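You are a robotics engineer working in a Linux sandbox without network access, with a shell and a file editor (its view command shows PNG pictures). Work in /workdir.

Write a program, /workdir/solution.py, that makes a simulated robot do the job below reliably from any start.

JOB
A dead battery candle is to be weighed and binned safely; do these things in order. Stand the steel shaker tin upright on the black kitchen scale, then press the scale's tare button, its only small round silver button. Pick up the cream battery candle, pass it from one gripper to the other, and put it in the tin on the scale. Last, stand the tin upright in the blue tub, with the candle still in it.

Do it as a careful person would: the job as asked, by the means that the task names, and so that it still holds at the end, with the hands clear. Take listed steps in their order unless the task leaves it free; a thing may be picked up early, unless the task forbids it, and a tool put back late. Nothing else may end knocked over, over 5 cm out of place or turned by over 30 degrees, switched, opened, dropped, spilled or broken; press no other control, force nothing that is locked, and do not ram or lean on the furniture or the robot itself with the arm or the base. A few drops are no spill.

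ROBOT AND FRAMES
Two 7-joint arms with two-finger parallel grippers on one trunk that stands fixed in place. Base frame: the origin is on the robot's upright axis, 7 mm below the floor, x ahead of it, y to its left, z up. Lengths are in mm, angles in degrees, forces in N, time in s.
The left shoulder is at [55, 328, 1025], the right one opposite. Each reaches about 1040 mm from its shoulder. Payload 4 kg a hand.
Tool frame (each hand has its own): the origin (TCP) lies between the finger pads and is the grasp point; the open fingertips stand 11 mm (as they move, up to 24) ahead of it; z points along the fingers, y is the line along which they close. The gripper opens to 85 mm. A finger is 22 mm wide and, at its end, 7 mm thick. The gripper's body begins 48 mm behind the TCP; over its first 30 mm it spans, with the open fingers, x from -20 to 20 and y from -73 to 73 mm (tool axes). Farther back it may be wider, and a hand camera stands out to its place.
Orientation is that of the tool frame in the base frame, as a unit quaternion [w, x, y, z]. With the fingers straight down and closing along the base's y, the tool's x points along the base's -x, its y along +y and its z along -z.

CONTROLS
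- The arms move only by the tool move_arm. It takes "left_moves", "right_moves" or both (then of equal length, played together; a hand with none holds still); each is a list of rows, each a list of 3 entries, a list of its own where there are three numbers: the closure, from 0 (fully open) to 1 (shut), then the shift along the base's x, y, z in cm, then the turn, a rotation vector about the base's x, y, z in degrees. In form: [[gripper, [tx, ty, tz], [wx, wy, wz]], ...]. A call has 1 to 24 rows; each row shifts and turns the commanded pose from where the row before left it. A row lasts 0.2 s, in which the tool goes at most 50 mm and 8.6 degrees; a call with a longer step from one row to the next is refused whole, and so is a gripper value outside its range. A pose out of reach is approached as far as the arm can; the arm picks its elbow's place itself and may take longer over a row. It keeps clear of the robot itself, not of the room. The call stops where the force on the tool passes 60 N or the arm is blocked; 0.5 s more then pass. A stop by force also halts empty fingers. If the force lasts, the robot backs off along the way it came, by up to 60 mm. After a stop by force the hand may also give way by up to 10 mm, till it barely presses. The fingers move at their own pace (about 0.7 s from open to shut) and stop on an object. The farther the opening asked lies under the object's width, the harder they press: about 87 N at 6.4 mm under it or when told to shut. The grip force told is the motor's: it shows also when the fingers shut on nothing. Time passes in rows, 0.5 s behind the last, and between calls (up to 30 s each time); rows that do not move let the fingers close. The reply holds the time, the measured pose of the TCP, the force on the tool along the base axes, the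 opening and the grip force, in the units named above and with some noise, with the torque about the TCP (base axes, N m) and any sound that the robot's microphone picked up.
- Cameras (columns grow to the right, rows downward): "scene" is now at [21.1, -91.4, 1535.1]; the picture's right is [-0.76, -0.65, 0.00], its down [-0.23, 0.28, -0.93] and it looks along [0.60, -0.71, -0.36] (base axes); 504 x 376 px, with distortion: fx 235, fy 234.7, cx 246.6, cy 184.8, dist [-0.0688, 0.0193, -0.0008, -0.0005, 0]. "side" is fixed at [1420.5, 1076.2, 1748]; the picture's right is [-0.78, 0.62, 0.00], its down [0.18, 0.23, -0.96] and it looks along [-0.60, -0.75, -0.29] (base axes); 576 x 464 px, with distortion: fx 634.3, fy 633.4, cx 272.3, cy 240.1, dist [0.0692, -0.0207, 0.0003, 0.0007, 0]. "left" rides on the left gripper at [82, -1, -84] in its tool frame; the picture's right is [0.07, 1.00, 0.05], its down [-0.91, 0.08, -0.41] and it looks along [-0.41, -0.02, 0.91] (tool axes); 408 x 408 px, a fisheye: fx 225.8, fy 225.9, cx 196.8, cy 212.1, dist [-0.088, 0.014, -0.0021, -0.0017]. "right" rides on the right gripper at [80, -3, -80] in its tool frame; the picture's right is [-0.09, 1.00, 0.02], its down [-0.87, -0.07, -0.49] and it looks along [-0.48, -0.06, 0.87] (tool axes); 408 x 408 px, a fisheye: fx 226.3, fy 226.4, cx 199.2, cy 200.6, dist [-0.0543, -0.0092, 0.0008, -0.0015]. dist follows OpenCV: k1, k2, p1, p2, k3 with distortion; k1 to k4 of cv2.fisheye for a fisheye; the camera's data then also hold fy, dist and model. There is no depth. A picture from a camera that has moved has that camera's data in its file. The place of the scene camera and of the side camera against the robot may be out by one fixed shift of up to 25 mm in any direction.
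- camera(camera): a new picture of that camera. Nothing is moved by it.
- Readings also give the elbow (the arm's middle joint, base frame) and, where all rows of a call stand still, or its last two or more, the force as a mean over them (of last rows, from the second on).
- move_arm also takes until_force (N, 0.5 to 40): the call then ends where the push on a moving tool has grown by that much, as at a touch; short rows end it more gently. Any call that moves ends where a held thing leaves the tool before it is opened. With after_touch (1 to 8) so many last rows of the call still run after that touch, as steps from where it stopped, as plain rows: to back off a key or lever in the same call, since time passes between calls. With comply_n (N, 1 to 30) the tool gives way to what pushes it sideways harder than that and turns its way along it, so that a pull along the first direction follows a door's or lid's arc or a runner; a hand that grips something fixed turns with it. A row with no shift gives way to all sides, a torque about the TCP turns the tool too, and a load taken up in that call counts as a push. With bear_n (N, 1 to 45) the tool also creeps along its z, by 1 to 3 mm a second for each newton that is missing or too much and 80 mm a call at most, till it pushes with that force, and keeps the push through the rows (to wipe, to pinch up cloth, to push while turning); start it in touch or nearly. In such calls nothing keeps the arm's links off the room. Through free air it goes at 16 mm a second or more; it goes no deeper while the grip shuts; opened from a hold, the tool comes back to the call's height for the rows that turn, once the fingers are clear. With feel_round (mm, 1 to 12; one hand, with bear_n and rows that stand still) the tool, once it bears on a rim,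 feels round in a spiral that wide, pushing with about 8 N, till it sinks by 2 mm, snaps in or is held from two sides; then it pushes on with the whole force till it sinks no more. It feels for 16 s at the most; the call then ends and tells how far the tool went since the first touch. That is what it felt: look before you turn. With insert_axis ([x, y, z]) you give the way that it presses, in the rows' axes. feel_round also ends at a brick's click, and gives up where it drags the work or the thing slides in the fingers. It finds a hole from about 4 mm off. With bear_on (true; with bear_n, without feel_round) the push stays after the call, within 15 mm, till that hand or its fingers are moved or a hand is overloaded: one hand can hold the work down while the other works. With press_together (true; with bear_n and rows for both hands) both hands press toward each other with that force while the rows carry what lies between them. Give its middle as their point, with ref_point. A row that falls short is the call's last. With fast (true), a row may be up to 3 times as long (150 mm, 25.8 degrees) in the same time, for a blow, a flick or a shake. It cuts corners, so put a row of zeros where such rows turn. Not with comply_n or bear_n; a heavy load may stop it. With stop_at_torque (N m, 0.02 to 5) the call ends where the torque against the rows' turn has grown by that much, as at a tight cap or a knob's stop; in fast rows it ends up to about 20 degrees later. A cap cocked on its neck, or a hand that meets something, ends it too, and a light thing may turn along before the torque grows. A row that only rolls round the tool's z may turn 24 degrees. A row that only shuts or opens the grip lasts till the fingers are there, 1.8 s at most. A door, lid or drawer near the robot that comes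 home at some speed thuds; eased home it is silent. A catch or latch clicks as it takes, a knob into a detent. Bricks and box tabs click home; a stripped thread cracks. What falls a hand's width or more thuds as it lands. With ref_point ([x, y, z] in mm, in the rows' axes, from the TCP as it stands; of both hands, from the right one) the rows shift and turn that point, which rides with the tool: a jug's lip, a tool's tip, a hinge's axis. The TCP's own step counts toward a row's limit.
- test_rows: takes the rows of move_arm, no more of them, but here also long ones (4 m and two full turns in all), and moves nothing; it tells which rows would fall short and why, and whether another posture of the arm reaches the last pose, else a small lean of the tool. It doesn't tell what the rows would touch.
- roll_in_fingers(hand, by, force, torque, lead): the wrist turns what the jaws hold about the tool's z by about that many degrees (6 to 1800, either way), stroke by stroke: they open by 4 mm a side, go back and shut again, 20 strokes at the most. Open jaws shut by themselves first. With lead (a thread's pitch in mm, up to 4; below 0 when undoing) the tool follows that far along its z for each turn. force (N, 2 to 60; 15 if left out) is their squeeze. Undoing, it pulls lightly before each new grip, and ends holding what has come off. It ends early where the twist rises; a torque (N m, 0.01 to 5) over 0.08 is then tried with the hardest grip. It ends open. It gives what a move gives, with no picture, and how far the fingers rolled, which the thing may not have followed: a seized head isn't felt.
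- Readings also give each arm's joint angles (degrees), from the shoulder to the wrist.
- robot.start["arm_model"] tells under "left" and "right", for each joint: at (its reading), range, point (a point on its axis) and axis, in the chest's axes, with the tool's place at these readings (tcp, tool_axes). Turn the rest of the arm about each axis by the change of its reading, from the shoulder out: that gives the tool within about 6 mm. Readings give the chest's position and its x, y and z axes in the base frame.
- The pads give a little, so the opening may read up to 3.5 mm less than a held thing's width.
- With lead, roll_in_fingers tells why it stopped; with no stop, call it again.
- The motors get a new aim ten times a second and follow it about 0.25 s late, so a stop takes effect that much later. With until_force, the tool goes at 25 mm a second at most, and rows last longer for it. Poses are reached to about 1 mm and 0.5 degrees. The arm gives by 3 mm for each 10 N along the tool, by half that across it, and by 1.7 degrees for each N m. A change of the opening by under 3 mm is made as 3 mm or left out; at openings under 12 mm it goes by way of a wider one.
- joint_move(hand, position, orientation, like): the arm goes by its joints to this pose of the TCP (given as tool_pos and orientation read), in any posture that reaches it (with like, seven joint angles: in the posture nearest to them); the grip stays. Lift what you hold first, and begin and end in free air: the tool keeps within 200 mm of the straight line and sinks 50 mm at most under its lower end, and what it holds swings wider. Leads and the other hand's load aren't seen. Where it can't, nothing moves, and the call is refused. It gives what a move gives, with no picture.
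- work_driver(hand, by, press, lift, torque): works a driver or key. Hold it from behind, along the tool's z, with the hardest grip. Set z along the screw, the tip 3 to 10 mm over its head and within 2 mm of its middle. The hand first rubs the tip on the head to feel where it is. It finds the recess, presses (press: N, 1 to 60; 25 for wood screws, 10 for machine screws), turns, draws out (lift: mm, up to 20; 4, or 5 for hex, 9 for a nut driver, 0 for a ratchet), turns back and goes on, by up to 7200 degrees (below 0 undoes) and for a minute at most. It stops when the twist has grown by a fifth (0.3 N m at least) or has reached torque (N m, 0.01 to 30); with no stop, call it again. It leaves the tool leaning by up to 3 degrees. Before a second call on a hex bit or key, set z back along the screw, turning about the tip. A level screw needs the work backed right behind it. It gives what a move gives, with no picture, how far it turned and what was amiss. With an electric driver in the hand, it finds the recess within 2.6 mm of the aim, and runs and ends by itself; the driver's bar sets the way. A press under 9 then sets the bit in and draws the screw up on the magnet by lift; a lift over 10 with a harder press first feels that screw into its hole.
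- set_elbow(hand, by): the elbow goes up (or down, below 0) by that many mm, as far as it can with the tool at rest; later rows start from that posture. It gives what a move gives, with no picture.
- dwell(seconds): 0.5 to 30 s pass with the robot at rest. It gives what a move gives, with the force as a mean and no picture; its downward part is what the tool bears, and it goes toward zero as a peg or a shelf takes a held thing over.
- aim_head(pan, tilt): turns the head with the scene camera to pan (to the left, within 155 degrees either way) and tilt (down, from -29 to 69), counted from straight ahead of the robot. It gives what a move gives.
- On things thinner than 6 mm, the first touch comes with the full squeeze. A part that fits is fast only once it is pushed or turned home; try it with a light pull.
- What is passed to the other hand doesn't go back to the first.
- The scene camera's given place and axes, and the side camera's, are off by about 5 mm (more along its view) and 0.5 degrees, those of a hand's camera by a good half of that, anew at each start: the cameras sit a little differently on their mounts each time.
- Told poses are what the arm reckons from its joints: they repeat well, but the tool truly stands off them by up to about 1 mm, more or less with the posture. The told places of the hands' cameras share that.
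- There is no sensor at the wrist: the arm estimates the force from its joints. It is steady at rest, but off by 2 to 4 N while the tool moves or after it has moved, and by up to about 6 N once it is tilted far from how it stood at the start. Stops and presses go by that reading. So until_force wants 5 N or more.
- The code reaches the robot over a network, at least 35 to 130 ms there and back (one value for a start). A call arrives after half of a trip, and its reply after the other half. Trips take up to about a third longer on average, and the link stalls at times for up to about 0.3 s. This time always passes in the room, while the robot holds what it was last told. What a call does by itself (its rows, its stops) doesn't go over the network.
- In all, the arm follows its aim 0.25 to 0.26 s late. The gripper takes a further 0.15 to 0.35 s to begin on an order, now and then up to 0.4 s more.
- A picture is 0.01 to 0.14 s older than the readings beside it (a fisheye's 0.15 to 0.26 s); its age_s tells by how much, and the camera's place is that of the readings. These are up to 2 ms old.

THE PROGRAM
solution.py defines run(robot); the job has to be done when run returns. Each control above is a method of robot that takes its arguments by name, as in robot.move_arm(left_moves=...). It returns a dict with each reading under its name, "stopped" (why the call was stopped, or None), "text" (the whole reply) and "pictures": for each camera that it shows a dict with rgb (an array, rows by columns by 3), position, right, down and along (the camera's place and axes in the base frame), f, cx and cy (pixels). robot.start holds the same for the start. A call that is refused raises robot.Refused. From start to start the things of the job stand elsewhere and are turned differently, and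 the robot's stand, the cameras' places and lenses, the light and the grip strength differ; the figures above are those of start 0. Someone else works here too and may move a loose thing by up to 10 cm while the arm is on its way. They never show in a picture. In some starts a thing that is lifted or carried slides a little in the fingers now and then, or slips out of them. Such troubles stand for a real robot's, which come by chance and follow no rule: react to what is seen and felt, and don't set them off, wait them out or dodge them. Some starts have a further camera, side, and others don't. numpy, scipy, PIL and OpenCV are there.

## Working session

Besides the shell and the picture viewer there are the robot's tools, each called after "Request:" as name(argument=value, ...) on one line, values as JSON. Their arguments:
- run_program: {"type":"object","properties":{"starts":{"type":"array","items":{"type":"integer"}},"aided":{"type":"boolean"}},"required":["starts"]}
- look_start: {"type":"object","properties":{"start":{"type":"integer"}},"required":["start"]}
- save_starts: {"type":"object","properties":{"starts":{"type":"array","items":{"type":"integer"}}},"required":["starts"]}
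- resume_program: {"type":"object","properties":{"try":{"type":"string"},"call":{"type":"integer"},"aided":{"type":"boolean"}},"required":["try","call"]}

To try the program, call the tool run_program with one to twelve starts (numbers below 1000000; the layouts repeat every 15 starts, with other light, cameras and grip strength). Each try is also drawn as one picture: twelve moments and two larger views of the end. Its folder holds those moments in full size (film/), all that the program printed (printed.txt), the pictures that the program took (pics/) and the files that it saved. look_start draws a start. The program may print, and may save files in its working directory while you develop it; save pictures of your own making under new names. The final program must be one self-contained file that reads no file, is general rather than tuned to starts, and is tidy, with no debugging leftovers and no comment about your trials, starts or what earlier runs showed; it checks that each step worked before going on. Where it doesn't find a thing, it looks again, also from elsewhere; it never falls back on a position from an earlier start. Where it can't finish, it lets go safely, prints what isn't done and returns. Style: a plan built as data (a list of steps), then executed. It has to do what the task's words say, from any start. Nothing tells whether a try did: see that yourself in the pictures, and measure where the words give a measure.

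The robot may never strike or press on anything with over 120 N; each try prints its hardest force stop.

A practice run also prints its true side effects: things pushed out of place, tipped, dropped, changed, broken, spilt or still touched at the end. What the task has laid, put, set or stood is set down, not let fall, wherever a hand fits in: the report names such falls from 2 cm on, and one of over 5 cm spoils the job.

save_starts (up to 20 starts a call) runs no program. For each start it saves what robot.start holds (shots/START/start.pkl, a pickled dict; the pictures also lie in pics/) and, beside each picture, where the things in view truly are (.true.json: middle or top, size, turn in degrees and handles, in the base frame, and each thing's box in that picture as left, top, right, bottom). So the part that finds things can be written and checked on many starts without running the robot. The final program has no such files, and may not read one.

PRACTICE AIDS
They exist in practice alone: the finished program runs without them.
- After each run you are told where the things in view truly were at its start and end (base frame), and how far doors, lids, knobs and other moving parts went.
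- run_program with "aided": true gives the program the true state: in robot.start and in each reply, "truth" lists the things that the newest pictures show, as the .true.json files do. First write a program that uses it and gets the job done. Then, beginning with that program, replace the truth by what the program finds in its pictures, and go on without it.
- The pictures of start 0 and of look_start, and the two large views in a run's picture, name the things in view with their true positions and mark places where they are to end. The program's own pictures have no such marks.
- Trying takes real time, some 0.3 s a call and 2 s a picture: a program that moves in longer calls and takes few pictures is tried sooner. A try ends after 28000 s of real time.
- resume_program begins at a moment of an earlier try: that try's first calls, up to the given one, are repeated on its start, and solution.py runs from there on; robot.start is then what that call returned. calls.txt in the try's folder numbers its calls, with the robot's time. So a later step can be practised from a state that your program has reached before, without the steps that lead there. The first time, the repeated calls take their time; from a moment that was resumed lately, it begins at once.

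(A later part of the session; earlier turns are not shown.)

View /workdir/v/side.png

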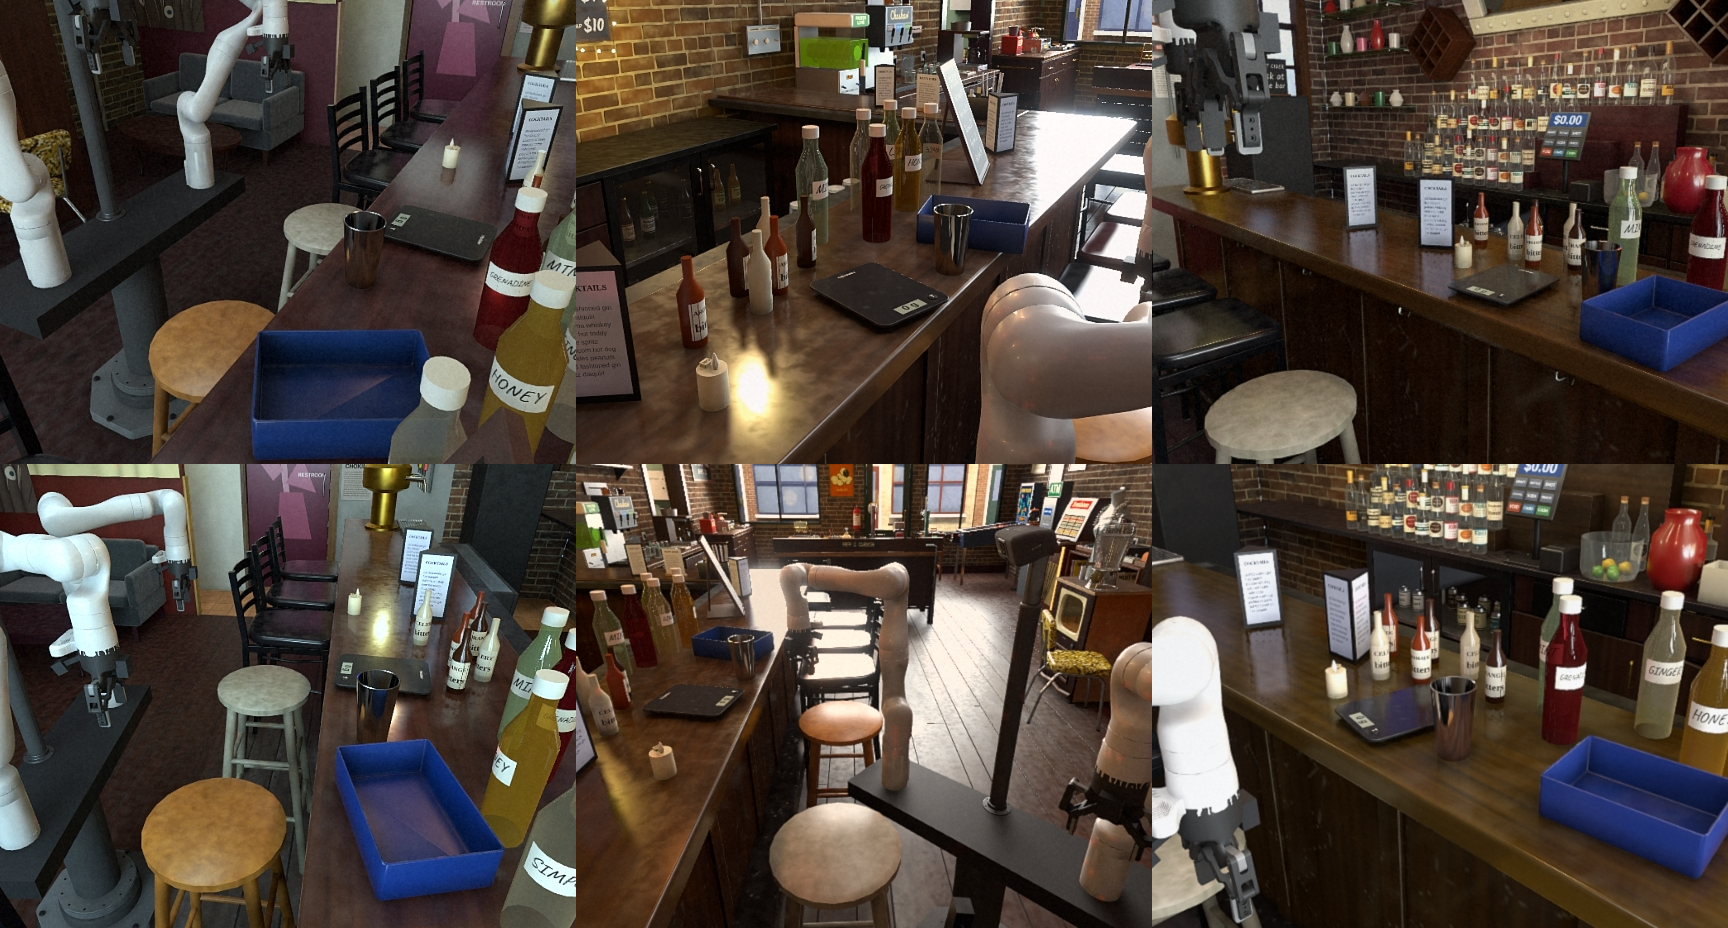

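Request:
look_start(start=6)

```text
t: 0.0
left_tool_pos: [373.7, 335.5, 1129.2]
left_orientation: [0.0, 0.0, 1.0, 0.002]
left_contact_force: [0.0, 0.0, 0.0]
left_ft_torque: [0.0, 0.0, 0.0]
left_opening: 85.2
left_grasp_force: 0.0
left_joint angles: [-107.9, -18.4, -79.9, 89.8, -17.9, 93.3, -152.5]
left_elbow: [92.9, 194.9, 1421.9]
right_tool_pos: [373.6, -335.6, 1129.1]
right_orientation: [0.0, 0.0, 1.0, 0.0]
right_contact_force: [0.0, 0.0, 0.0]
right_ft_torque: [0.0, 0.0, 0.0]
right_opening: 85.2
right_grasp_force: 0.1
right_joint angles: [79.7, 20.9, 111.0, 92.9, -19.5, 94.6, -149.0]
right_elbow: [102.1, -179.0, 1415.8]
chest position: [-0.0, 0.1, 1024.9]
chest axes: [[1.0, 0.0, 0.0], [0.0, 1.0, 0.0], [0.0, 0.0, 1.0]]
head pan, tilt: [-8.4, 18.0]
pictures: runs/002_start6/pics/000_scene.png, runs/002_start6/pics/000_right.png, runs/002_start6/pics/000_left.png, runs/002_start6/pics/000_side.png
```

View /workdir/runs/002_start6/pics/000_side.png

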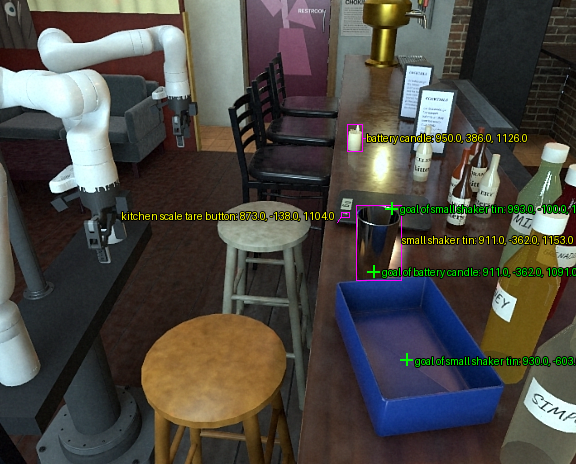

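```bash
cd /workdir && ls . runs dev v
```

```text
.:
dev
pics
runs
shots
start0
v

dev:
summ.py

runs:
002_start6

v:
sc0.png
sc12.png
sc6.png
side.png
```

```bash
cd /workdir && cat > dev/kin.py <<'E'
import pickle,numpy as np
from scipy.spatial.transform import Rotation as Rot
np.set_printoptions(precision=2,suppress=True,linewidth=150)
def fk(m,q):
    R=np.eye(3);t=np.zeros(3);P=[];A=[]
    for p,a,q0,qi in zip(m['point'],m['axis'],m['at'],q):
        p=np.array(p);a=np.array(a)/np.linalg.norm(a)
        P.append(R@p+t);A.append(R@a)
        Ri=Rot.from_rotvec(a*np.radians(qi-q0)).as_matrix()
        t=R@(p-Ri@p)+t;R=R@Ri
    return R@np.array(m['tcp'])+t,R@np.array(m['tool_axes']).T,np.array(P),np.array(A)
if __name__=='__main__':
  for i in (0,9):
    s=pickle.load(open(f'shots/{i}/start.pkl','rb'))
    for h in('left','right'):
        m=s['arm_model'][h]
        for q in ([0]*7,[0,0,0,90,0,15,0]):
            p,R,P,A=fk(m,q);print(h,q,p,'\n',R.T.ravel())
            if i==0 and not any(q):print(np.c_[P,A])
  for i in range(20):
    s=pickle.load(open(f'shots/{i}/start.pkl','rb'))
    print(i,s['left_joint angles'],s['left_orientation'],s['right_orientation'])
    for h in('left','right'):
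        c=s['pictures'][h];R=Rot.from_quat(s[h+'_orientation'],scalar_first=True).as_matrix()
        print('    ',R.T@(c['position']-s[h+'_tool_pos']),R.T@c['along'],c['f'],c['rgb'].shape,end='')
    print(s['pictures']['scene']['f'],s['pictures']['scene']['rgb'].shape)
E
python3 dev/kin.py
```

```text
left [0, 0, 0, 0, 0, 0, 0] [  60.16  328.76 1044.61] 
 [-1.  0.  0. -0. -1.  0.  0.  0.  1.]
[[  60.    330.   -128.4     0.      0.     -1.  ]
 [  60.03  335.38    0.      0.      1.      0.  ]
 [  60.    341.76  210.4     0.      0.      1.  ]
 [  60.04  335.36  420.75    0.      1.     -0.  ]
 [  60.08  329.07  629.17    0.      0.      1.  ]
 [  60.1   328.86  735.11    0.      1.     -0.  ]
 [  60.12  328.73  902.51    0.      0.      1.  ]]
left [0, 0, 0, 90, 0, 15, 0] [673.34 328.66 340.53] 
 [ 0.26 -0.    0.97 -0.   -1.   -0.    0.97 -0.   -0.26]
right [0, 0, 0, 0, 0, 0, 0] [  59.88 -328.59 1044.6 ] 
 [-1. -0. -0.  0. -1.  0. -0.  0.  1.]
[[  60.   -330.   -128.4     0.      0.      1.  ]
 [  60.03 -335.42    0.     -0.      1.      0.  ]
 [  60.03 -341.75  210.4     0.      0.     -1.  ]
 [  60.01 -335.4   420.76   -0.      1.      0.  ]
 [  59.98 -329.05  629.21    0.      0.     -1.  ]
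 [  59.97 -328.83  735.1    -0.      1.      0.  ]
 [  59.91 -328.69  902.5     0.     -0.     -1.  ]]
right [0, 0, 0, 90, 0, 15, 0] [ 673.32 -328.53  340.79] 
 [ 0.26 -0.    0.97  0.   -1.   -0.    0.97  0.   -0.26]
left [0, 0, 0, 0, 0, 0, 0] [  59.94  328.61 1044.59] 
 [-1. -0. -0.  0. -1. -0. -0. -0.  1.]
left [0, 0, 0, 90, 0, 15, 0] [673.37 328.61 340.74] 
 [ 0.26 -0.    0.97 -0.   -1.   -0.    0.97 -0.   -0.26]
right [0, 0, 0, 0, 0, 0, 0] [  60.03 -328.68 1044.64] 
 [-1. -0.  0.  0. -1.  0.  0.  0.  1.]
right [0, 0, 0, 90, 0, 15, 0] [ 673.27 -328.67  340.62] 
 [ 0.26 -0.    0.97  0.   -1.   -0.    0.97  0.   -0.26]
0 [-108.8, -20.2, -77.9, 89.8, -19.8, 94.3, -149.8] [0.0, 0.001, 1.0, 0.0] [0.001, 0.001, 1.0, 0.0]
     [ 82.4   -0.66 -84.6 ] [-0.41 -0.02  0.91] 225.8 (408, 408, 3)     [ 80.23  -3.16 -79.76] [-0.48 -0.06  0.87] 226.3 (408, 408, 3)235.0 (376, 504, 3)
1 [114.2, -39.2, 62.4, 92.7, 35.2, 104.6, 132.0] [0.0, -0.001, 1.0, -0.003] [0.001, 0.0, 1.0, 0.0]
     [ 81.29   4.44 -86.33] [-0.5  -0.02  0.87] 225.2 (408, 408, 3)     [ 80.63   4.5  -83.36] [-0.39 -0.05  0.92] 212.2 (408, 408, 3)251.5 (376, 504, 3)
2 [-108.8, -20.2, -77.9, 89.8, -19.8, 94.3, -149.9] [0.0, 0.0, 1.0, 0.0] [0.0, 0.001, 1.0, 0.0]
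     [ 84.4  -4.8 -87.1] [-0.42  0.04  0.91] 213.4 (408, 408, 3)     [ 73.7   -1.75 -79.5 ] [-0.46  0.05  0.89] 223.3 (408, 408, 3)286.9 (376, 504, 3)
3 [-107.9, -18.3, -79.8, 89.9, -18.0, 93.4, -152.4] [-0.001, 0.001, 1.0, 0.0] [0.0, 0.0, 1.0, 0.001]
     [ 79.66  -2.96 -84.14] [-0.43 -0.03  0.9 ] 222.3 (408, 408, 3)     [ 79.2    3.07 -84.19] [-0.45  0.07  0.89] 211.9 (408, 408, 3)248.2 (376, 504, 3)
4 [35.3, 15.2, -5.9, 50.9, 1.7, 114.0, 139.7] [0.0, 0.0, 1.0, 0.0] [0.001, 0.001, 1.0, 0.001]
     [ 80.4   4.3 -83.5] [-0.42 -0.01  0.91] 233.0 (408, 408, 3)     [ 83.25   6.09 -79.65] [-0.4  -0.04  0.92] 218.7 (408, 408, 3)209.5 (376, 504, 3)
5 [49.4, 19.4, 14.6, 44.2, -5.4, 116.9, 141.9] [-0.001, -0.001, 1.0, 0.0] [0.0, 0.0, 1.0, 0.0]
     [ 79.18  -5.04 -86.14] [-0.41 -0.05  0.91] 216.9 (408, 408, 3)     [ 81.3  -0.7 -82.5] [-0.43  0.04  0.9 ] 230.0 (408, 408, 3)271.3 (376, 504, 3)
6 [-107.9, -18.4, -79.9, 89.8, -17.9, 93.3, -152.5] [0.0, 0.0, 1.0, 0.002] [0.0, 0.0, 1.0, 0.0]
     [ 76.7   -5.58 -80.42] [-0.49 -0.06  0.87] 227.2 (408, 408, 3)     [ 85.7  -2.1 -85.9] [-0.39  0.07  0.92] 217.8 (408, 408, 3)232.8 (376, 504, 3)
7 [41.3, 19.4, -0.5, 43.0, 0.2, 117.5, 138.3] [0.001, 0.0, 1.0, -0.001] [0.0, -0.001, 1.0, 0.0]
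     [ 78.93  -4.97 -84.15] [-0.5   0.06  0.86] 222.2 (408, 408, 3)     [ 83.5   -1.43 -86.  ] [-0.35 -0.06  0.93] 211.6 (408, 408, 3)289.8 (376, 504, 3)
8 [-108.8, -20.2, -77.9, 90.0, -19.8, 94.2, -149.8] [0.0, 0.001, 1.0, -0.001] [0.001, -0.001, 1.0, 0.0]
     [ 84.69  -5.24 -86.39] [-0.39 -0.05  0.92] 229.6 (408, 408, 3)     [ 75.34  -3.65 -82.85] [-0.5  -0.04  0.86] 207.5 (408, 408, 3)226.0 (376, 504, 3)
9 [111.2, -35.7, 64.8, 92.8, 32.7, 102.1, 136.3] [0.0, 0.0, 1.0, 0.0] [0.001, 0.0, 1.0, -0.001]
     [ 80.   -6.  -81.9] [-0.37 -0.02  0.93] 219.0 (408, 408, 3)     [ 77.54   3.84 -81.86] [-0.49  0.03  0.87] 225.7 (408, 408, 3)267.6 (376, 504, 3)
10 [-62.6, 36.7, -111.6, 89.9, 34.7, 102.8, 135.0] [0.0, 0.0, 1.0, 0.0] [0.003, 0.0, 1.0, -0.001]
     [ 76.7  -2.7 -82.2] [-0.4  -0.06  0.91] 211.3 (408, 408, 3)     [ 81.61   2.94 -81.3 ] [-0.47 -0.03  0.88] 208.5 (408, 408, 3)225.8 (376, 504, 3)
11 [-106.2, -14.2, -83.6, 89.8, -14.1, 91.7, -157.6] [0.001, 0.0, 1.0, 0.0] [0.001, 0.001, 1.0, 0.0]
     [ 75.54  -0.8  -80.95] [-0.46 -0.03  0.89] 233.2 (408, 408, 3)     [ 77.94  -1.26 -79.36] [-0.49 -0.04  0.87] 206.0 (408, 408, 3)231.9 (376, 504, 3)
12 [111.3, -35.8, 64.8, 92.8, 32.7, 102.1, 136.3] [-0.001, 0.0, 1.0, 0.0] [0.0, 0.001, 1.0, 0.0]
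     [ 82.87   3.3  -84.83] [-0.43  0.01  0.9 ] 225.2 (408, 408, 3)     [ 76.31   4.55 -82.8 ] [-0.49  0.05  0.87] 225.5 (408, 408, 3)222.0 (376, 504, 3)
13 [42.4, 19.2, 0.3, 46.2, -0.1, 114.6, 137.9] [0.0, 0.001, 1.0, 0.0] [0.0, -0.001, 1.0, 0.0]
     [ 84.89  -5.07 -85.5 ] [-0.44  0.04  0.9 ] 208.5 (408, 408, 3)     [ 76.81  -4.75 -84.5 ] [-0.5  -0.04  0.86] 205.2 (408, 408, 3)258.8 (376, 504, 3)
14 [-107.9, -18.3, -79.8, 89.8, -18.0, 93.4, -152.4] [0.0, 0.0, 1.0, 0.0] [0.0, -0.001, 1.0, 0.001]
     [ 81.1   3.6 -81.1] [-0.4  -0.01  0.92] 215.5 (408, 408, 3)     [ 83.7    2.34 -86.  ] [-0.5   0.03  0.86] 221.6 (408, 408, 3)235.5 (376, 504, 3)
15 [-109.3, -21.2, -77.0, 89.9, -20.7, 94.7, -148.6] [0.0, 0.0, 1.0, 0.0] [0.0, 0.0, 1.0, 0.0]
     [ 79.8  -4.3 -84.7] [-0.49 -0.04  0.87] 226.0 (408, 408, 3)     [ 82.    0.1 -80. ] [-0.43  0.01  0.9 ] 214.8 (408, 408, 3)283.4 (376, 504, 3)
16 [-107.3, -17.2, -80.5, 89.8, -17.2, 92.8, -153.6] [0.002, 0.001, 1.0, -0.001] [0.003, 0.0, 1.0, 0.002]
     [ 84.17   0.07 -82.74] [-0.35 -0.    0.94] 212.6 (408, 408, 3)     [ 75.1    4.83 -82.83] [-0.45 -0.02  0.89] 225.0 (408, 408, 3)247.0 (376, 504, 3)
17 [-106.5, -14.2, -83.8, 89.8, -14.3, 91.7, -157.4] [0.001, 0.001, 1.0, -0.001] [0.0, 0.0, 1.0, 0.0]
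     [ 75.93  -2.92 -82.15] [-0.41 -0.    0.91] 229.0 (408, 408, 3)     [ 80.6  -1.2 -85. ] [-0.37  0.03  0.93] 224.0 (408, 408, 3)224.4 (376, 504, 3)
18 [111.2, -35.8, 64.7, 92.8, 32.7, 102.0, 136.3] [0.0, 0.0, 1.0, 0.0] [0.001, -0.001, 1.0, 0.0]
     [ 82.9   1.2 -82.2] [-0.49  0.04  0.87] 216.4 (408, 408, 3)     [ 81.43  -0.04 -85.66] [-0.48 -0.    0.88] 207.4 (408, 408, 3)235.7 (376, 504, 3)
19 [39.5, 18.3, -2.9, 46.4, 1.0, 115.3, 138.1] [0.0, 0.0, 1.0, 0.0] [0.0, 0.001, 1.0, 0.0]
     [ 79.6  -1.3 -83.6] [-0.48 -0.05  0.88] 203.5 (408, 408, 3)     [ 80.6   -0.26 -80.8 ] [-0.49 -0.03  0.87] 204.9 (408, 408, 3)209.1 (376, 504, 3)
```

```bash
cd /workdir && cat > dev/lib0.py <<'E'
import numpy as np, time, pickle
from scipy.spatial.transform import Rotation as Rot
np.set_printoptions(precision=1,suppress=True,linewidth=150)
SH={'left':np.array([60,330,1025.]),'right':np.array([60,-330,1025.])}
def frame(yaw,pitch,roll=0):
    y,p=np.radians([yaw,pitch])
    z=np.array([np.cos(y)*np.cos(p),np.sin(y)*np.cos(p),-np.sin(p)])
    yy=np.array([np.sin(y),-np.cos(y),0]);x=np.cross(yy,z)
    return np.c_[x,yy,z]@Rot.from_euler('z',roll,degrees=True).as_matrix()
class B:
    def __init__(s,robot):
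        s.r=robot;s.last=robot.start;s.T={};s.g={h:1-robot.start[h+'_opening']/85 if robot.start[h+'_grasp_force']<5 else 1 for h in SH};s.note(robot.start)
        s.g={h:float(np.clip(v,0,1)) for h,v in s.g.items()}
    def note(s,r):
        if 'left_tool_pos' in r:s.last=r
        tr=r.get('truth')
        if tr:
            for t in (tr['things'] if isinstance(tr,dict) else tr): s.T[t['name']]=t
        return r
    def pose(s,h):
        return np.array(s.last[h+'_tool_pos']),Rot.from_quat(s.last[h+'_orientation'],scalar_first=True).as_matrix()
    def show(s,h,tag=''):
        r=s.last
        print(tag,h,'t',r['t'],r[h+'_tool_pos'],'q',r[h+'_joint angles'],'F',r[h+'_contact_force'],'op',r[h+'_opening'],r[h+'_grasp_force'],'el',r[h+'_elbow'],r['stopped'],list(r.get('pictures',{})))
    def jm(s,h,p,R,like):
        r=s.note(s.r.joint_move(hand=h,position=[float(v) for v in p],orientation=Rot.from_matrix(R).as_quat(scalar_first=True).tolist(),like=[float(v) for v in like]));s.show(h,'jm');return r
    def go(s,h,p,R=None,g=None,step=45,**kw):
        p0,R0=s.pose(h)
        if R is None:R=R0
        if g is not None:s.g[h]=g
        d=np.array(p)-p0;w=Rot.from_matrix(R@R0.T).as_rotvec(degrees=True)
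        n=int(max(1,np.ceil(np.linalg.norm(d)/step),np.ceil(np.linalg.norm(w)/8)))
        rows=[[s.g[h],(d/n/10).tolist(),(w/n).tolist()]]*n
        while rows:
            t0=time.time()
            r=s.note(s.r.move_arm(**{h+'_moves':rows[:24]},**kw));rows=rows[24:]
            s.show(h,'go %.1fs'%(time.time()-t0))
            if r['stopped']:break
        print('    err',s.pose(h)[0]-p,Rot.from_matrix(R@s.pose(h)[1].T).as_rotvec(degrees=True))
        return r
    def grip(s,h,g):
        s.g[h]=g
        r=s.note(s.r.move_arm(**{h+'_moves':[[g,[0,0,0],[0,0,0]]]*2}));s.show(h,'grip');return r
def az(h,p): return np.degrees(np.arctan2(p[1]-SH[h][1],p[0]-SH[h][0]))
def dirv(y): return np.array([np.cos(np.radians(y)),np.sin(np.radians(y)),0])
def maxpitch(h,p,yaw,lim=722,top=80):
    for a in range(top,-1,-1):
        if np.linalg.norm(np.array(p)-309.5*frame(yaw,a)[:,2]-SH[h])<lim:return a
    return 0
UP=np.array([0,0,1.])
E
cat dev/lib0.py > solution.py; cat >> solution.py <<'E'
def run(robot):
    b=B(robot)
    print([k for k in dir(robot) if not k.startswith('_')])
    print(robot.start.get('truth'))
    pan=robot.start['head pan, tilt'][0]
    for h in('right','left'):
        yaw=pan
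        p=SH[h]+dirv(yaw)*520;p[2]=1380
        try: r=b.jm(h,p,frame(yaw,10),[yaw if h=='right' else -yaw,-15,0,100,0,15,0])
        except robot.Refused as e: print('refused',e)
    print(r['text'])
    for c in('scene','left','right'):
        t0=time.time();r=b.note(robot.camera(camera=c));print(time.time()-t0,r.keys(),r['text'])
    r=b.note(robot.aim_head(pan=pan,tilt=30));print(r['text'],list(r['pictures']))
    for h,n in(('right','kitchen scale pan'),('right','small shaker tin'),('left','battery candle')):
        t=b.T[n];c=np.array(t.get('centre',t.get('top')))
        y=az(h,c);R=frame(y,25)
        r=b.go(h,c-dirv(y)*200+UP*120,R)
        print(r['text'])
        r=b.go(h,c-dirv(y)*100+UP*70,R)
    print(robot.test_rows(left_moves=[[0,[50,0,0],[0,0,0]]]))
E
```

```text
(no output)
```

Request:
run_program(starts=[6], aided=true)

```text
start 6: the program ran to its end; ended at 30 s after 13 calls; force stops 0; side effects: none; picture: runs/003_start6/film.png
truly, at the start (base frame, mm): small shaker tin middle [911.0, -362.0, 1153.0], turned -53.0 degrees; kitchen scale pan top [993.0, -100.0, 1103.0], turned -100.0 degrees; kitchen scale tare button middle [873.0, -138.0, 1104.0], slid to -0.0 (shut 0.0, open 2.0); battery candle middle [950.0, 386.0, 1126.0], turned -92.0 degrees; blue tub top [930.0, -603.0, 1088.0], turned 9.0 degrees
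truly, at the end (base frame, mm): small shaker tin middle [911.0, -362.0, 1153.0], turned -53.0 degrees; kitchen scale pan top [993.0, -100.0, 1103.0], turned -100.0 degrees; kitchen scale tare button middle [873.0, -138.0, 1104.0], slid to -0.0 (shut 0.0, open 2.0); battery candle middle [950.0, 386.0, 1126.0], turned -92.0 degrees; blue tub top [930.0, -603.0, 1088.0], turned 9.0 degrees; blue tub middle [930.0, -603.0, 1121.0], turned 9.0 degrees; kitchen scale middle [974.0, -97.0, 1093.0], turned -100.0 degrees; three sided menu stand middle [1205.0, 375.0, 1193.0], turned -17.0 degrees; syrup bottle middle [1082.0, -610.0, 1217.0], turned -107.0 degrees; bitters bottle middle [1122.0, 131.0, 1163.0], turned 6.0 degrees; syrup bottle middle [1206.0, -363.0, 1217.0], turned -38.0 degrees; bitters bottle middle [1143.0, -157.0, 1163.0], turned -59.0 degrees; syrup bottle middle [1198.0, -464.0, 1217.0], turned -2.0 degrees
truly, parts that move: kitchen scale tare button slides from 0 (shut) to 2 (open) mm: -0 at the start, -0 to -0 on the way, -0 at the end
]
head pan, tilt: [-8.4, 30.0]
go 1.3s left t 29.7 [850.9, 379.8, 1196.4] q [2.7, 29.0, 10.9, 73.3, -21.9, 13.8, 17.4] F [0.7, -5.9, -2.7] op 85.2 0.1 el [264.9, 326.0, 1392.1] None []
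    err [0.7 0.1 0.4] [ 0.4  0.  -0.2]
{'stopped': None, 'text': 'left hand would fall short: row 1 (row 1: joint 4 at its end (1 is at the shoulder); short by 340.0 mm and 0.0 degrees; no clear posture reaches the last pose from here)', 'left hand would fall short': 'row 1 (row 1: joint 4 at its end (1 is at the shoulder); short by 340.0 mm and 0.0 degrees; no clear posture reaches the last pose from here)', 'truth': [{'name': 'small shaker tin', 'centre': [911.0, -362.0, 1153.0], 'size': [83.0, 83.0, 139.0], 'yaw': -53.0, 'tilt': 0, 'foot_top_z': [1083.0, 1222.0]}, {'name': 'kitchen scale pan', 'top': [993.0, -100.0, 1103.0], 'size': [156.0, 149.0], 'yaw': -100.0}, {'name': 'kitchen scale tare button', 'centre': [873.0, -138.0, 1104.0], 'handles': [[873.0, -138.0, 1105.0]], 'moves': 'slides', 'axis': [0.0, 0.0, -1.0], 'now': -0.0, 'shut_open': [0.0, 2.0]}, {'name': 'battery candle', 'centre': [950.0, 386.0, 1126.0], 'size': [45.0, 45.0, 85.0], 'yaw': -92.0, 'tilt': 0, 'foot_top_z': [1083.0, 1169.0]}, {'name': 'blue tub', 'top': [930.0, -603.0, 1088.0], 'size': [158.0, 243.0], 'yaw': 9.0}, {'name': 'blue tub', 'centre': [930.0, -603.0, 1121.0], 'size': [171.0, 256.0, 75.0], 'yaw': 9.0, 'tilt': 0, 'foot_top_z': [1083.0, 1158.0]}, {'name': 'kitchen scale', 'centre': [974.0, -97.0, 1093.0], 'size': [181.0, 235.0, 19.0], 'yaw': -100.0, 'tilt': 0, 'foot_top_z': [1083.0, 1103.0]}, {'name': 'three sided menu stand', 'centre': [1205.0, 375.0, 1193.0], 'size': [115.0, 99.0, 219.0], 'yaw': -17.0, 'tilt': 0, 'foot_top_z': [1083.0, 1302.0]}, {'name': 'syrup bottle', 'centre': [1082.0, -610.0, 1217.0], 'size': [75.0, 75.0, 267.0], 'yaw': -107.0, 'tilt': 0, 'foot_top_z': [1083.0, 1350.0]}, {'name': 'bitters bottle', 'centre': [1122.0, 131.0, 1163.0], 'size': [45.0, 45.0, 160.0], 'yaw':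 6.0, 'tilt': 0, 'foot_top_z': [1083.0, 1243.0]}, {'name': 'syrup bottle', 'centre': [1206.0, -363.0, 1217.0], 'size': [75.0, 75.0, 267.0], 'yaw': -38.0, 'tilt': 0, 'foot_top_z': [1083.0, 1350.0]}, {'name': 'bitters bottle', 'centre': [1143.0, -157.0, 1163.0], 'size': [45.0, 45.0, 160.0], 'yaw': -59.0, 'tilt': 0, 'foot_top_z': [1083.0, 1243.0]}, {'name': 'syrup bottle', 'centre': [1198.0, -464.0, 1217.0], 'size': [75.0, 75.0, 267.0], 'yaw': -2.0, 'tilt': 0, 'foot_top_z': [1083.0, 1350.0]}], 'pictures': {}}
```

```bash
cd /workdir && ls -R runs/003_start6; cut -c1-330 runs/003_start6/printed.txt | grep -v '^left_\|^right_\|^chest'; cat runs/003_start6/calls.txt | cut -c1-200
```

```text
runs/003_start6:
calls.txt
film
film.png
pics
printed.txt
solution.py

runs/003_start6/film:
00_0s.png
01_8s.png
02_8s.png
03_17s.png
04_17s.png
05_17s.png
06_17s.png
07_22s.png
08_22s.png
09_29s.png
10_29s.png
11_30s.png

runs/003_start6/pics:
000_left.json
000_left.png
000_right.json
000_right.png
000_scene.json
000_scene.png
000_side.json
000_side.png
005_scene.json
005_scene.png
006_left.json
006_left.png
007_right.json
007_right.png
['Refused', 'start']
[{'name': 'small shaker tin', 'centre': [911.0, -362.0, 1153.0], 'size': [83.0, 83.0, 139.0], 'yaw': -53.0, 'tilt': 0, 'foot_top_z': [1083.0, 1222.0]}, {'name': 'kitchen scale pan', 'top': [993.0, -100.0, 1103.0], 'size': [156.0, 149.0], 'yaw': -100.0}, {'name': 'kitchen scale tare button', 'centre': [873.0, -138.0, 1104.0], 'ha
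jm right t 8.2 [574.4, -405.9, 1379.8] q [-6.3, -13.7, 1.6, 103.8, 4.3, 9.8, -3.8] F [-2.6, 1.8, -2.1] op 85.2 0.1 el [-40.1, -324.0, 1434.1] None []
jm left t 16.7 [573.9, 254.4, 1379.4] q [7.6, -13.7, -0.4, 103.6, -1.7, 10.2, 1.6] F [1.6, -5.9, -3.9] op 85.2 0.1 el [-38.1, 348.0, 1434.1] None []
t: 16.7
head pan, tilt: [-8.4, 18.0]
0.7006030082702637 dict_keys(['stopped', 'text', 'taken', 'truth', 'pictures']) taken
0.6738827228546143 dict_keys(['stopped', 'text', 'taken', 'truth', 'pictures']) taken
0.562058687210083 dict_keys(['stopped', 'text', 'taken', 'truth', 'pictures']) taken
t: 18.2
head pan, tilt: [-8.4, 30.0] []
go 2.3s right t 20.7 [798.6, -148.2, 1223.5] q [-2.7, 26.4, -26.9, 75.2, 40.3, 18.7, -31.4] F [-1.8, -0.3, -1.7] op 85.2 0.1 el [243.9, -345.0, 1402.9] None []
    err [-0.2 -0.3  0.5] [ 0.1 -0.2  0. ]
t: 20.7
right joints allow a turn about the tool's z of: [220.0, -220.0]
head pan, tilt: [-8.4, 30.0]
go 1.1s right t 21.9 [895.7, -123.4, 1174.0] q [2.8, 42.1, -24.8, 57.3, 41.5, 20.8, -28.0] F [-2.5, 1.0, -0.9] op 85.2 0.7 el [339.9, -322.0, 1339.1] None []
    err [-0.2  0.5  1. ] [-0.2 -0.2 -0.1]
go 2.6s right t 24.6 [711.4, -354.8, 1271.1] q [-29.5, 10.4, -32.8, 88.3, 21.7, 18.7, -17.6] F [-1.5, 0.8, -2.1] op 85.2 0.1 el [119.9, -370.9, 1439.1] None []
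    err [ 0.3 -0.3 -1.9] [ 0.1  0.1 -0.2]
t: 24.6
right joints allow a turn about the tool's z of: [230.0, -230.0]
head pan, tilt: [-8.4, 30.0]
go 1.8s right t 26.6 [809.4, -359.3, 1225.3] q [-17.2, 24.3, -23.4, 77.7, 36.8, 16.8, -29.7] F [-1.2, 1.3, -2.6] op 85.2 0.1 el [222.1, -386.2, 1409.0] None []
    err [-1.7 -1.1  2.3] [0.1 0.2 0.2]
go 1.8s left t 28.5 [750.2, 373.1, 1245.9] q [6.9, 13.8, 14.2, 87.2, -18.9, 14.7, 17.0] F [1.2, -5.8, -2.1] op 85.2 0.1 el [162.0, 323.0, 1433.1] None []
    err [-0.2 -0.3 -0.1] [-0.2  0.2  0.5]
t: 28.5
left joints allow a turn about the tool's z of: [230.0, -230.0]
head pan, tilt: [-8.4, 30.0]
go 1.3s left t 29.7 [850.9, 379.8, 1196.4] q [2.7, 29.0, 10.9, 73.3, -21.9, 13.8, 17.4] F [0.7, -5.9, -2.7] op 85.2 0.1 el [264.9, 326.0, 1392.1] None []
    err [0.7 0.1 0.4] [ 0.4  0.  -0.2]
{'stopped': None, 'text': 'left hand would fall short: row 1 (row 1: joint 4 at its end (1 is at the shoulder); short by 340.0 mm and 0.0 degrees; no clear posture reaches the last pose from here)', 'left hand would fall short': 'row 1 (row 1: joint 4 at its end (1 is at the shoulder); short by 340.0 mm and 0.0 degrees; no clear
1 8.2 s joint_move
2 16.7 s joint_move
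3 16.8 s camera
4 16.9 s camera
5 16.9 s camera
6 18.2 s aim_head
7 20.7 s move_arm
8 21.9 s move_arm
9 24.6 s move_arm
10 26.6 s move_arm
11 28.5 s move_arm
12 29.7 s move_arm
13 29.8 s test_rows
```

View /workdir/runs/003_start6/film.png

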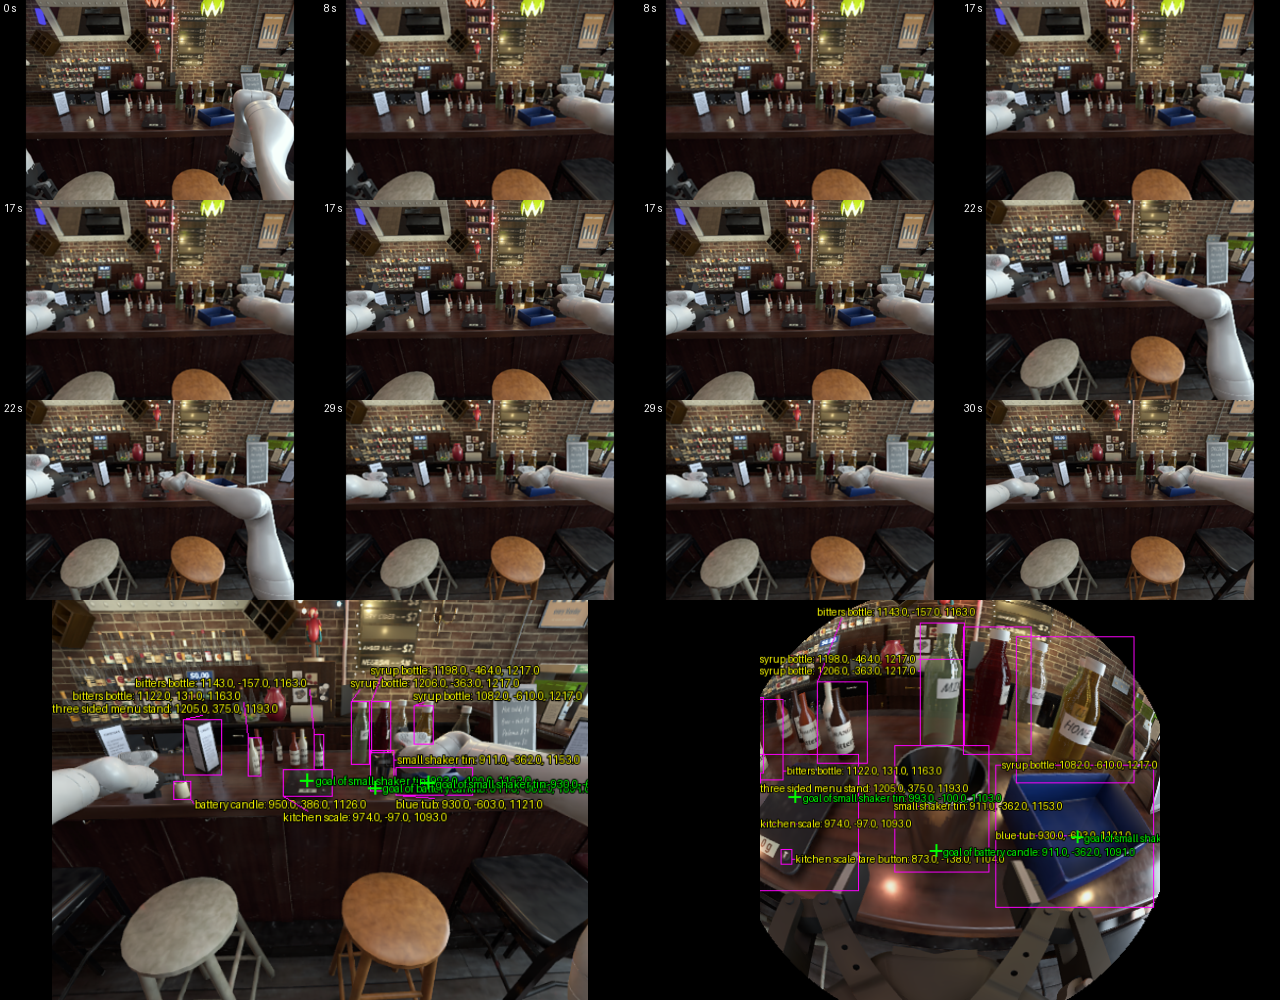

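```bash
cd /workdir && cat > dev/aided1.py <<'E'
def run(robot):
    b=B(robot);shots=[]
    def pic(c,tag):
        r=b.note(robot.camera(camera=c));shots.append(dict(tag=tag,cam=c,pic=r['pictures'][c],truth=r['truth'],read={k:v for k,v in b.last.items() if k not in('pictures','truth','text')}))
        print('PIC',len(shots)-1,tag,[(t['name'][:9],t['centre'],t.get('tilt',t.get('now'))) for t in r['truth'] if t['name'] in('small shaker tin','battery candle','kitchen scale tare button')])
    def C(n): t=b.T[n];return np.array(t.get('centre',t.get('top')))
    try:
        pan=robot.start['head pan, tilt'][0]
        for h in('right','left'):
            yaw=pan
            p=SH[h]+dirv(yaw)*520;p[2]=1380
            r=b.jm(h,p,frame(yaw,10),[yaw if h=='right' else -yaw,-15,0,100,0,15,0])
        for c in('scene','left','right'):pic(c,'ready')
        h='right'
        c=C('kitchen scale pan');y=az(h,c)
        b.go(h,c-dirv(y)*250+UP*200,frame(y,20));pic(h,'scale far')
        b.go(h,c-dirv(y)*120+UP*120,frame(y,30));pic(h,'scale near')
        b.go(h,c-dirv(y)*250+UP*200,frame(y,20))
        def move_tin(goal,pm,lift):
            pic(h,'pre');t=b.T['small shaker tin'];H=t['size'][2];c=C('small shaker tin');c[2]=t['foot_top_z'][0]+.62*H
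            y=az(h,c);g=goal+UP*.62*H;yg=az(h,g)
            a=min(pm,maxpitch(h,c+UP*25,y),maxpitch(h,g+UP*lift,yg));print('pitch',a)
            b.go(h,c-dirv(y)*200+UP*100,frame(y,a));pic(h,'tin far')
            b.go(h,c-dirv(y)*90+UP*20,frame(y,a));pic(h,'tin near')
            c[:2]=C('small shaker tin')[:2];y=az(h,c)
            b.go(h,c-dirv(y)*70+UP*15,frame(y,a));pic(h,'tin near2')
            b.go(h,c,step=15);pic(h,'tin around')
            b.grip(h,1);pic(h,'tin gripped')
            b.go(h,c+UP*25,step=10);pic(h,'tin lifted')
            m=c-dirv(y)*50;m[2]=g[2]+lift
            b.go(h,m,step=20)
            b.go(h,g+UP*lift,frame(yg,a),step=20);pic(h,'tin over')
            b.go(h,g-UP*8,step=8,until_force=8);pic(h,'tin down')
            b.grip(h,0);pic(h,'tin open')
            b.go(h,g-frame(yg,a)[:,2]*100,step=20);pic(h,'tin left')
        c=C('kitchen scale pan');move_tin(c-dirv(az(h,c))*15,25,15)
        k=C('kitchen scale tare button')+UP;y=az(h,k)
        a=maxpitch(h,k+UP*50,y,top=55);R=frame(y,a);off=R@np.array([-11,0,24.]);print('pitch',a)
        b.go(h,k-off+UP*50-dirv(y)*50,R);pic(h,'button open')
        b.grip(h,1)
        b.go(h,k-off+UP*20,R);pic(h,'button shut')
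        r=b.go(h,k-off-UP*8,R,step=3,until_force=8);pic(h,'button pressed');print(r['text'])
        b.go(h,k-off+UP*40-dirv(y)*40,R);pic(h,'button after')
        p=SH[h]+dirv(y)*560;p[2]=k[2]+200
        b.go(h,p,frame(y,20),g=0)
        h='left'
        t=b.T['battery candle'];c=C('battery candle');z0=t['foot_top_z'][0];c[2]=z0+20;y=az(h,c);a=maxpitch(h,c,y,top=15);R=frame(y,a);print('pitch',a)
        b.go(h,c-dirv(y)*200+UP*150,R);pic(h,'candle far')
        b.go(h,c-dirv(y)*90+UP*40,R);pic(h,'candle near')
        c[:2]=C('battery candle')[:2]
        b.go(h,c-dirv(y)*60+UP*15,R);pic(h,'candle near2')
        b.go(h,c-dirv(y)*6,R,step=15);pic(h,'candle around')
        b.grip(h,1);pic(h,'candle gripped')
        b.go(h,c-dirv(y)*6+UP*40,R,step=10);pic(h,'candle lifted')
        m=np.array([650,0,z0+80.])
        b.go(h,m-dirv(-70)*6,frame(-70,a),step=25);pic(h,'candle meet');pic('scene','meet')
        h='right';c=C('battery candle');t=b.T['battery candle'];c[2]=t['foot_top_z'][1]-10
        tin=C('small shaker tin');tin[2]=b.T['small shaker tin']['foot_top_z'][1];yt=az(h,tin)
        a=maxpitch(h,tin+UP*10,yt,top=40);R=frame(70,a);print('pitch',a)
        b.go(h,c-dirv(70)*140+UP*40,R);pic(h,'meet far')
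        b.go(h,c-dirv(70)*70+UP*10,R);pic(h,'meet near')
        b.go(h,c-R[:,2]*14+UP*4,R,step=15);pic(h,'meet around');pic('left','meet around')
        b.grip(h,1);pic(h,'meet gripped');pic('left','meet gripped');pic('scene','meet gripped');pic('side','meet gripped')
    finally:
        pickle.dump(shots,open('shots.pkl','wb'))
E
cat dev/lib0.py dev/aided1.py > solution.py
cat > dev/sheet.py <<'E'
import sys,pickle,glob
from PIL import Image,ImageDraw
def sheet(items,out,cols=4,size=408):
    rows=(len(items)+cols-1)//cols
    im=Image.new('RGB',(cols*size,rows*size))
    for j,(t,a) in enumerate(items):
        p=Image.fromarray(a);s=size/max(p.size);p=p.resize((int(p.size[0]*s),int(p.size[1]*s)),Image.BICUBIC)
        ImageDraw.Draw(p).text((2,2),t,fill=(255,255,0));im.paste(p,((j%cols)*size,(j//cols)*size))
    im.save(out)
if __name__=='__main__':
    S=pickle.load(open(glob.glob(f'runs/{sys.argv[1]}*/shots.pkl')[0],'rb'))
    idx=eval(sys.argv[2]);cols=int(sys.argv[3]) if len(sys.argv)>3 else 4;size=int(sys.argv[4]) if len(sys.argv)>4 else 408
    sheet([(f"{i} {S[i]['tag']}",S[i]['pic']['rgb']) for i in idx],'v/s.png',cols,size)
E
```

```text
(no output)
```

Request:
run_program(starts=[6], aided=true)

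```text
start 6: the program ran to its end; ended at 81 s after 69 calls; force stops 0; side effects: candle is still touched; picture: runs/004_start6/film.png
truly, at the start (base frame, mm): small shaker tin middle [911.0, -362.0, 1153.0], turned -53.0 degrees; kitchen scale pan top [993.0, -100.0, 1103.0], turned -100.0 degrees; kitchen scale tare button middle [873.0, -138.0, 1104.0], slid to -0.0 (shut 0.0, open 2.0); battery candle middle [950.0, 386.0, 1126.0], turned -92.0 degrees; blue tub top [930.0, -603.0, 1088.0], turned 9.0 degrees
truly, at the end (base frame, mm): small shaker tin middle [978.0, -103.0, 1172.0], turned -36.0 degrees; kitchen scale pan top [993.0, -100.0, 1103.0], turned -100.0 degrees; kitchen scale tare button middle [873.0, -138.0, 1104.0], slid to -0.0 (shut 0.0, open 2.0); battery candle middle [649.0, -2.0, 1186.0], turned -166.0 degrees; blue tub top [930.0, -603.0, 1088.0], turned 9.0 degrees; first candle button middle [646.0, 9.0, 1205.0], slid to -0.0 (shut 0.0, open 3.0); kitchen scale middle [974.0, -97.0, 1093.0], turned -100.0 degrees
truly, parts that move: kitchen scale tare button slides from 0 (shut) to 2 (open) mm: -0 at the start, -0 to 1 on the way, -0 at the end; first candle button slides from 0 (shut) to 3 (open) mm: -0 at the start, -0 to -0 on the way, -0 at the end
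], -0.0), ('battery c', [951.0, 386.0, 1167.0], 0)]
go 7.6s left t 72.4 [647.7, 5.9, 1162.7] q [143.7, -52.2, 101.8, 89.6, -21.7, 24.2, 78.2] F [1.0, -5.4, -0.3] op 44.4 80.1 el [333.0, 513.8, 1287.0] None []
    err [-0.2  0.3 -0.3] [-0.  -0.3 -0. ]
PIC 26 candle meet [('small sha', [978.0, -103.0, 1172.0], 0), ('kitchen s', [873.0, -138.0, 1104.0], -0.0), ('battery c', [650.0, -1.0, 1186.0], 0)]
PIC 27 meet [('small sha', [978.0, -103.0, 1172.0], 0), ('kitchen s', [873.0, -138.0, 1104.0], -0.0), ('battery c', [650.0, -1.0, 1186.0], 0)]
pitch 16
go 4.7s right t 75.5 [602.2, -132.9, 1259.5] q [-3.0, 19.8, 11.0, 84.6, -79.5, 80.8, 102.1] F [-1.6, 0.6, -3.3] op 85.2 0.2 el [203.0, -342.8, 1420.1] None []
    err [ 0.1 -0.3  0.5] [0.1 0.1 0.1]
PIC 28 meet far [('small sha', [978.0, -103.0, 1172.0], 0), ('kitchen s', [873.0, -138.0, 1104.0], -0.0), ('battery c', [650.0, -1.0, 1186.0], 0)]
go 1.6s right t 76.6 [625.2, -66.4, 1228.7] q [3.0, 23.4, 7.8, 85.3, -82.5, 71.8, 104.6] F [-2.7, 0.0, -2.6] op 85.2 0.1 el [228.0, -327.0, 1411.0] None []
    err [-0.9  0.4 -0.3] [-0.6  0.1 -0.2]
PIC 29 meet near [('small sha', [978.0, -103.0, 1172.0], 0), ('kitchen s', [873.0, -138.0, 1104.0], -0.0), ('battery c', [651.0, -1.0, 1186.0], 0)]
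go 2.3s right t 78.0 [646.2, -13.5, 1226.7] q [8.2, 26.1, 6.2, 80.7, -82.5, 65.3, 101.3] F [-2.3, 0.3, -3.0] op 85.2 0.0 el [244.8, -308.9, 1401.9] None []
    err [ 0.8  0.1 -0.2] [ 0.  -0.1 -0.2]
PIC 30 meet around [('small sha', [978.0, -103.0, 1172.0], 0), ('kitchen s', [873.0, -138.0, 1104.0], -0.0), ('battery c', [650.0, -1.0, 1186.0], 0)]
PIC 31 meet around [('small sha', [978.0, -103.0, 1172.0], 0), ('kitchen s', [873.0, -138.0, 1104.0], -0.0), ('battery c', [650.0, -1.0, 1186.0], 0)]
grip right t 80.2 [648.2, -16.2, 1227.0] q [8.1, 26.0, 6.4, 80.7, -82.4, 65.0, 101.3] F [0.5, -1.7, -1.9] op 10.8 82.5 el [244.1, -309.0, 1402.8] None []
PIC 32 meet gripped [('small sha', [978.0, -103.0, 1172.0], 0), ('kitchen s', [873.0, -138.0, 1104.0], -0.0), ('battery c', [649.0, -2.0, 1186.0], 0)]
PIC 33 meet gripped [('small sha', [978.0, -103.0, 1172.0], 0), ('kitchen s', [873.0, -138.0, 1104.0], -0.0), ('battery c', [649.0, -2.0, 1186.0], 0)]
PIC 34 meet gripped [('small sha', [978.0, -103.0, 1172.0], 0), ('kitchen s', [873.0, -138.0, 1104.0], -0.0), ('battery c', [649.0, -2.0, 1186.0], 0)]
PIC 35 meet gripped [('small sha', [978.0, -103.0, 1172.0], 0), ('kitchen s', [873.0, -138.0, 1104.0], -0.0), ('battery c', [649.0, -2.0, 1186.0], 0)]
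```

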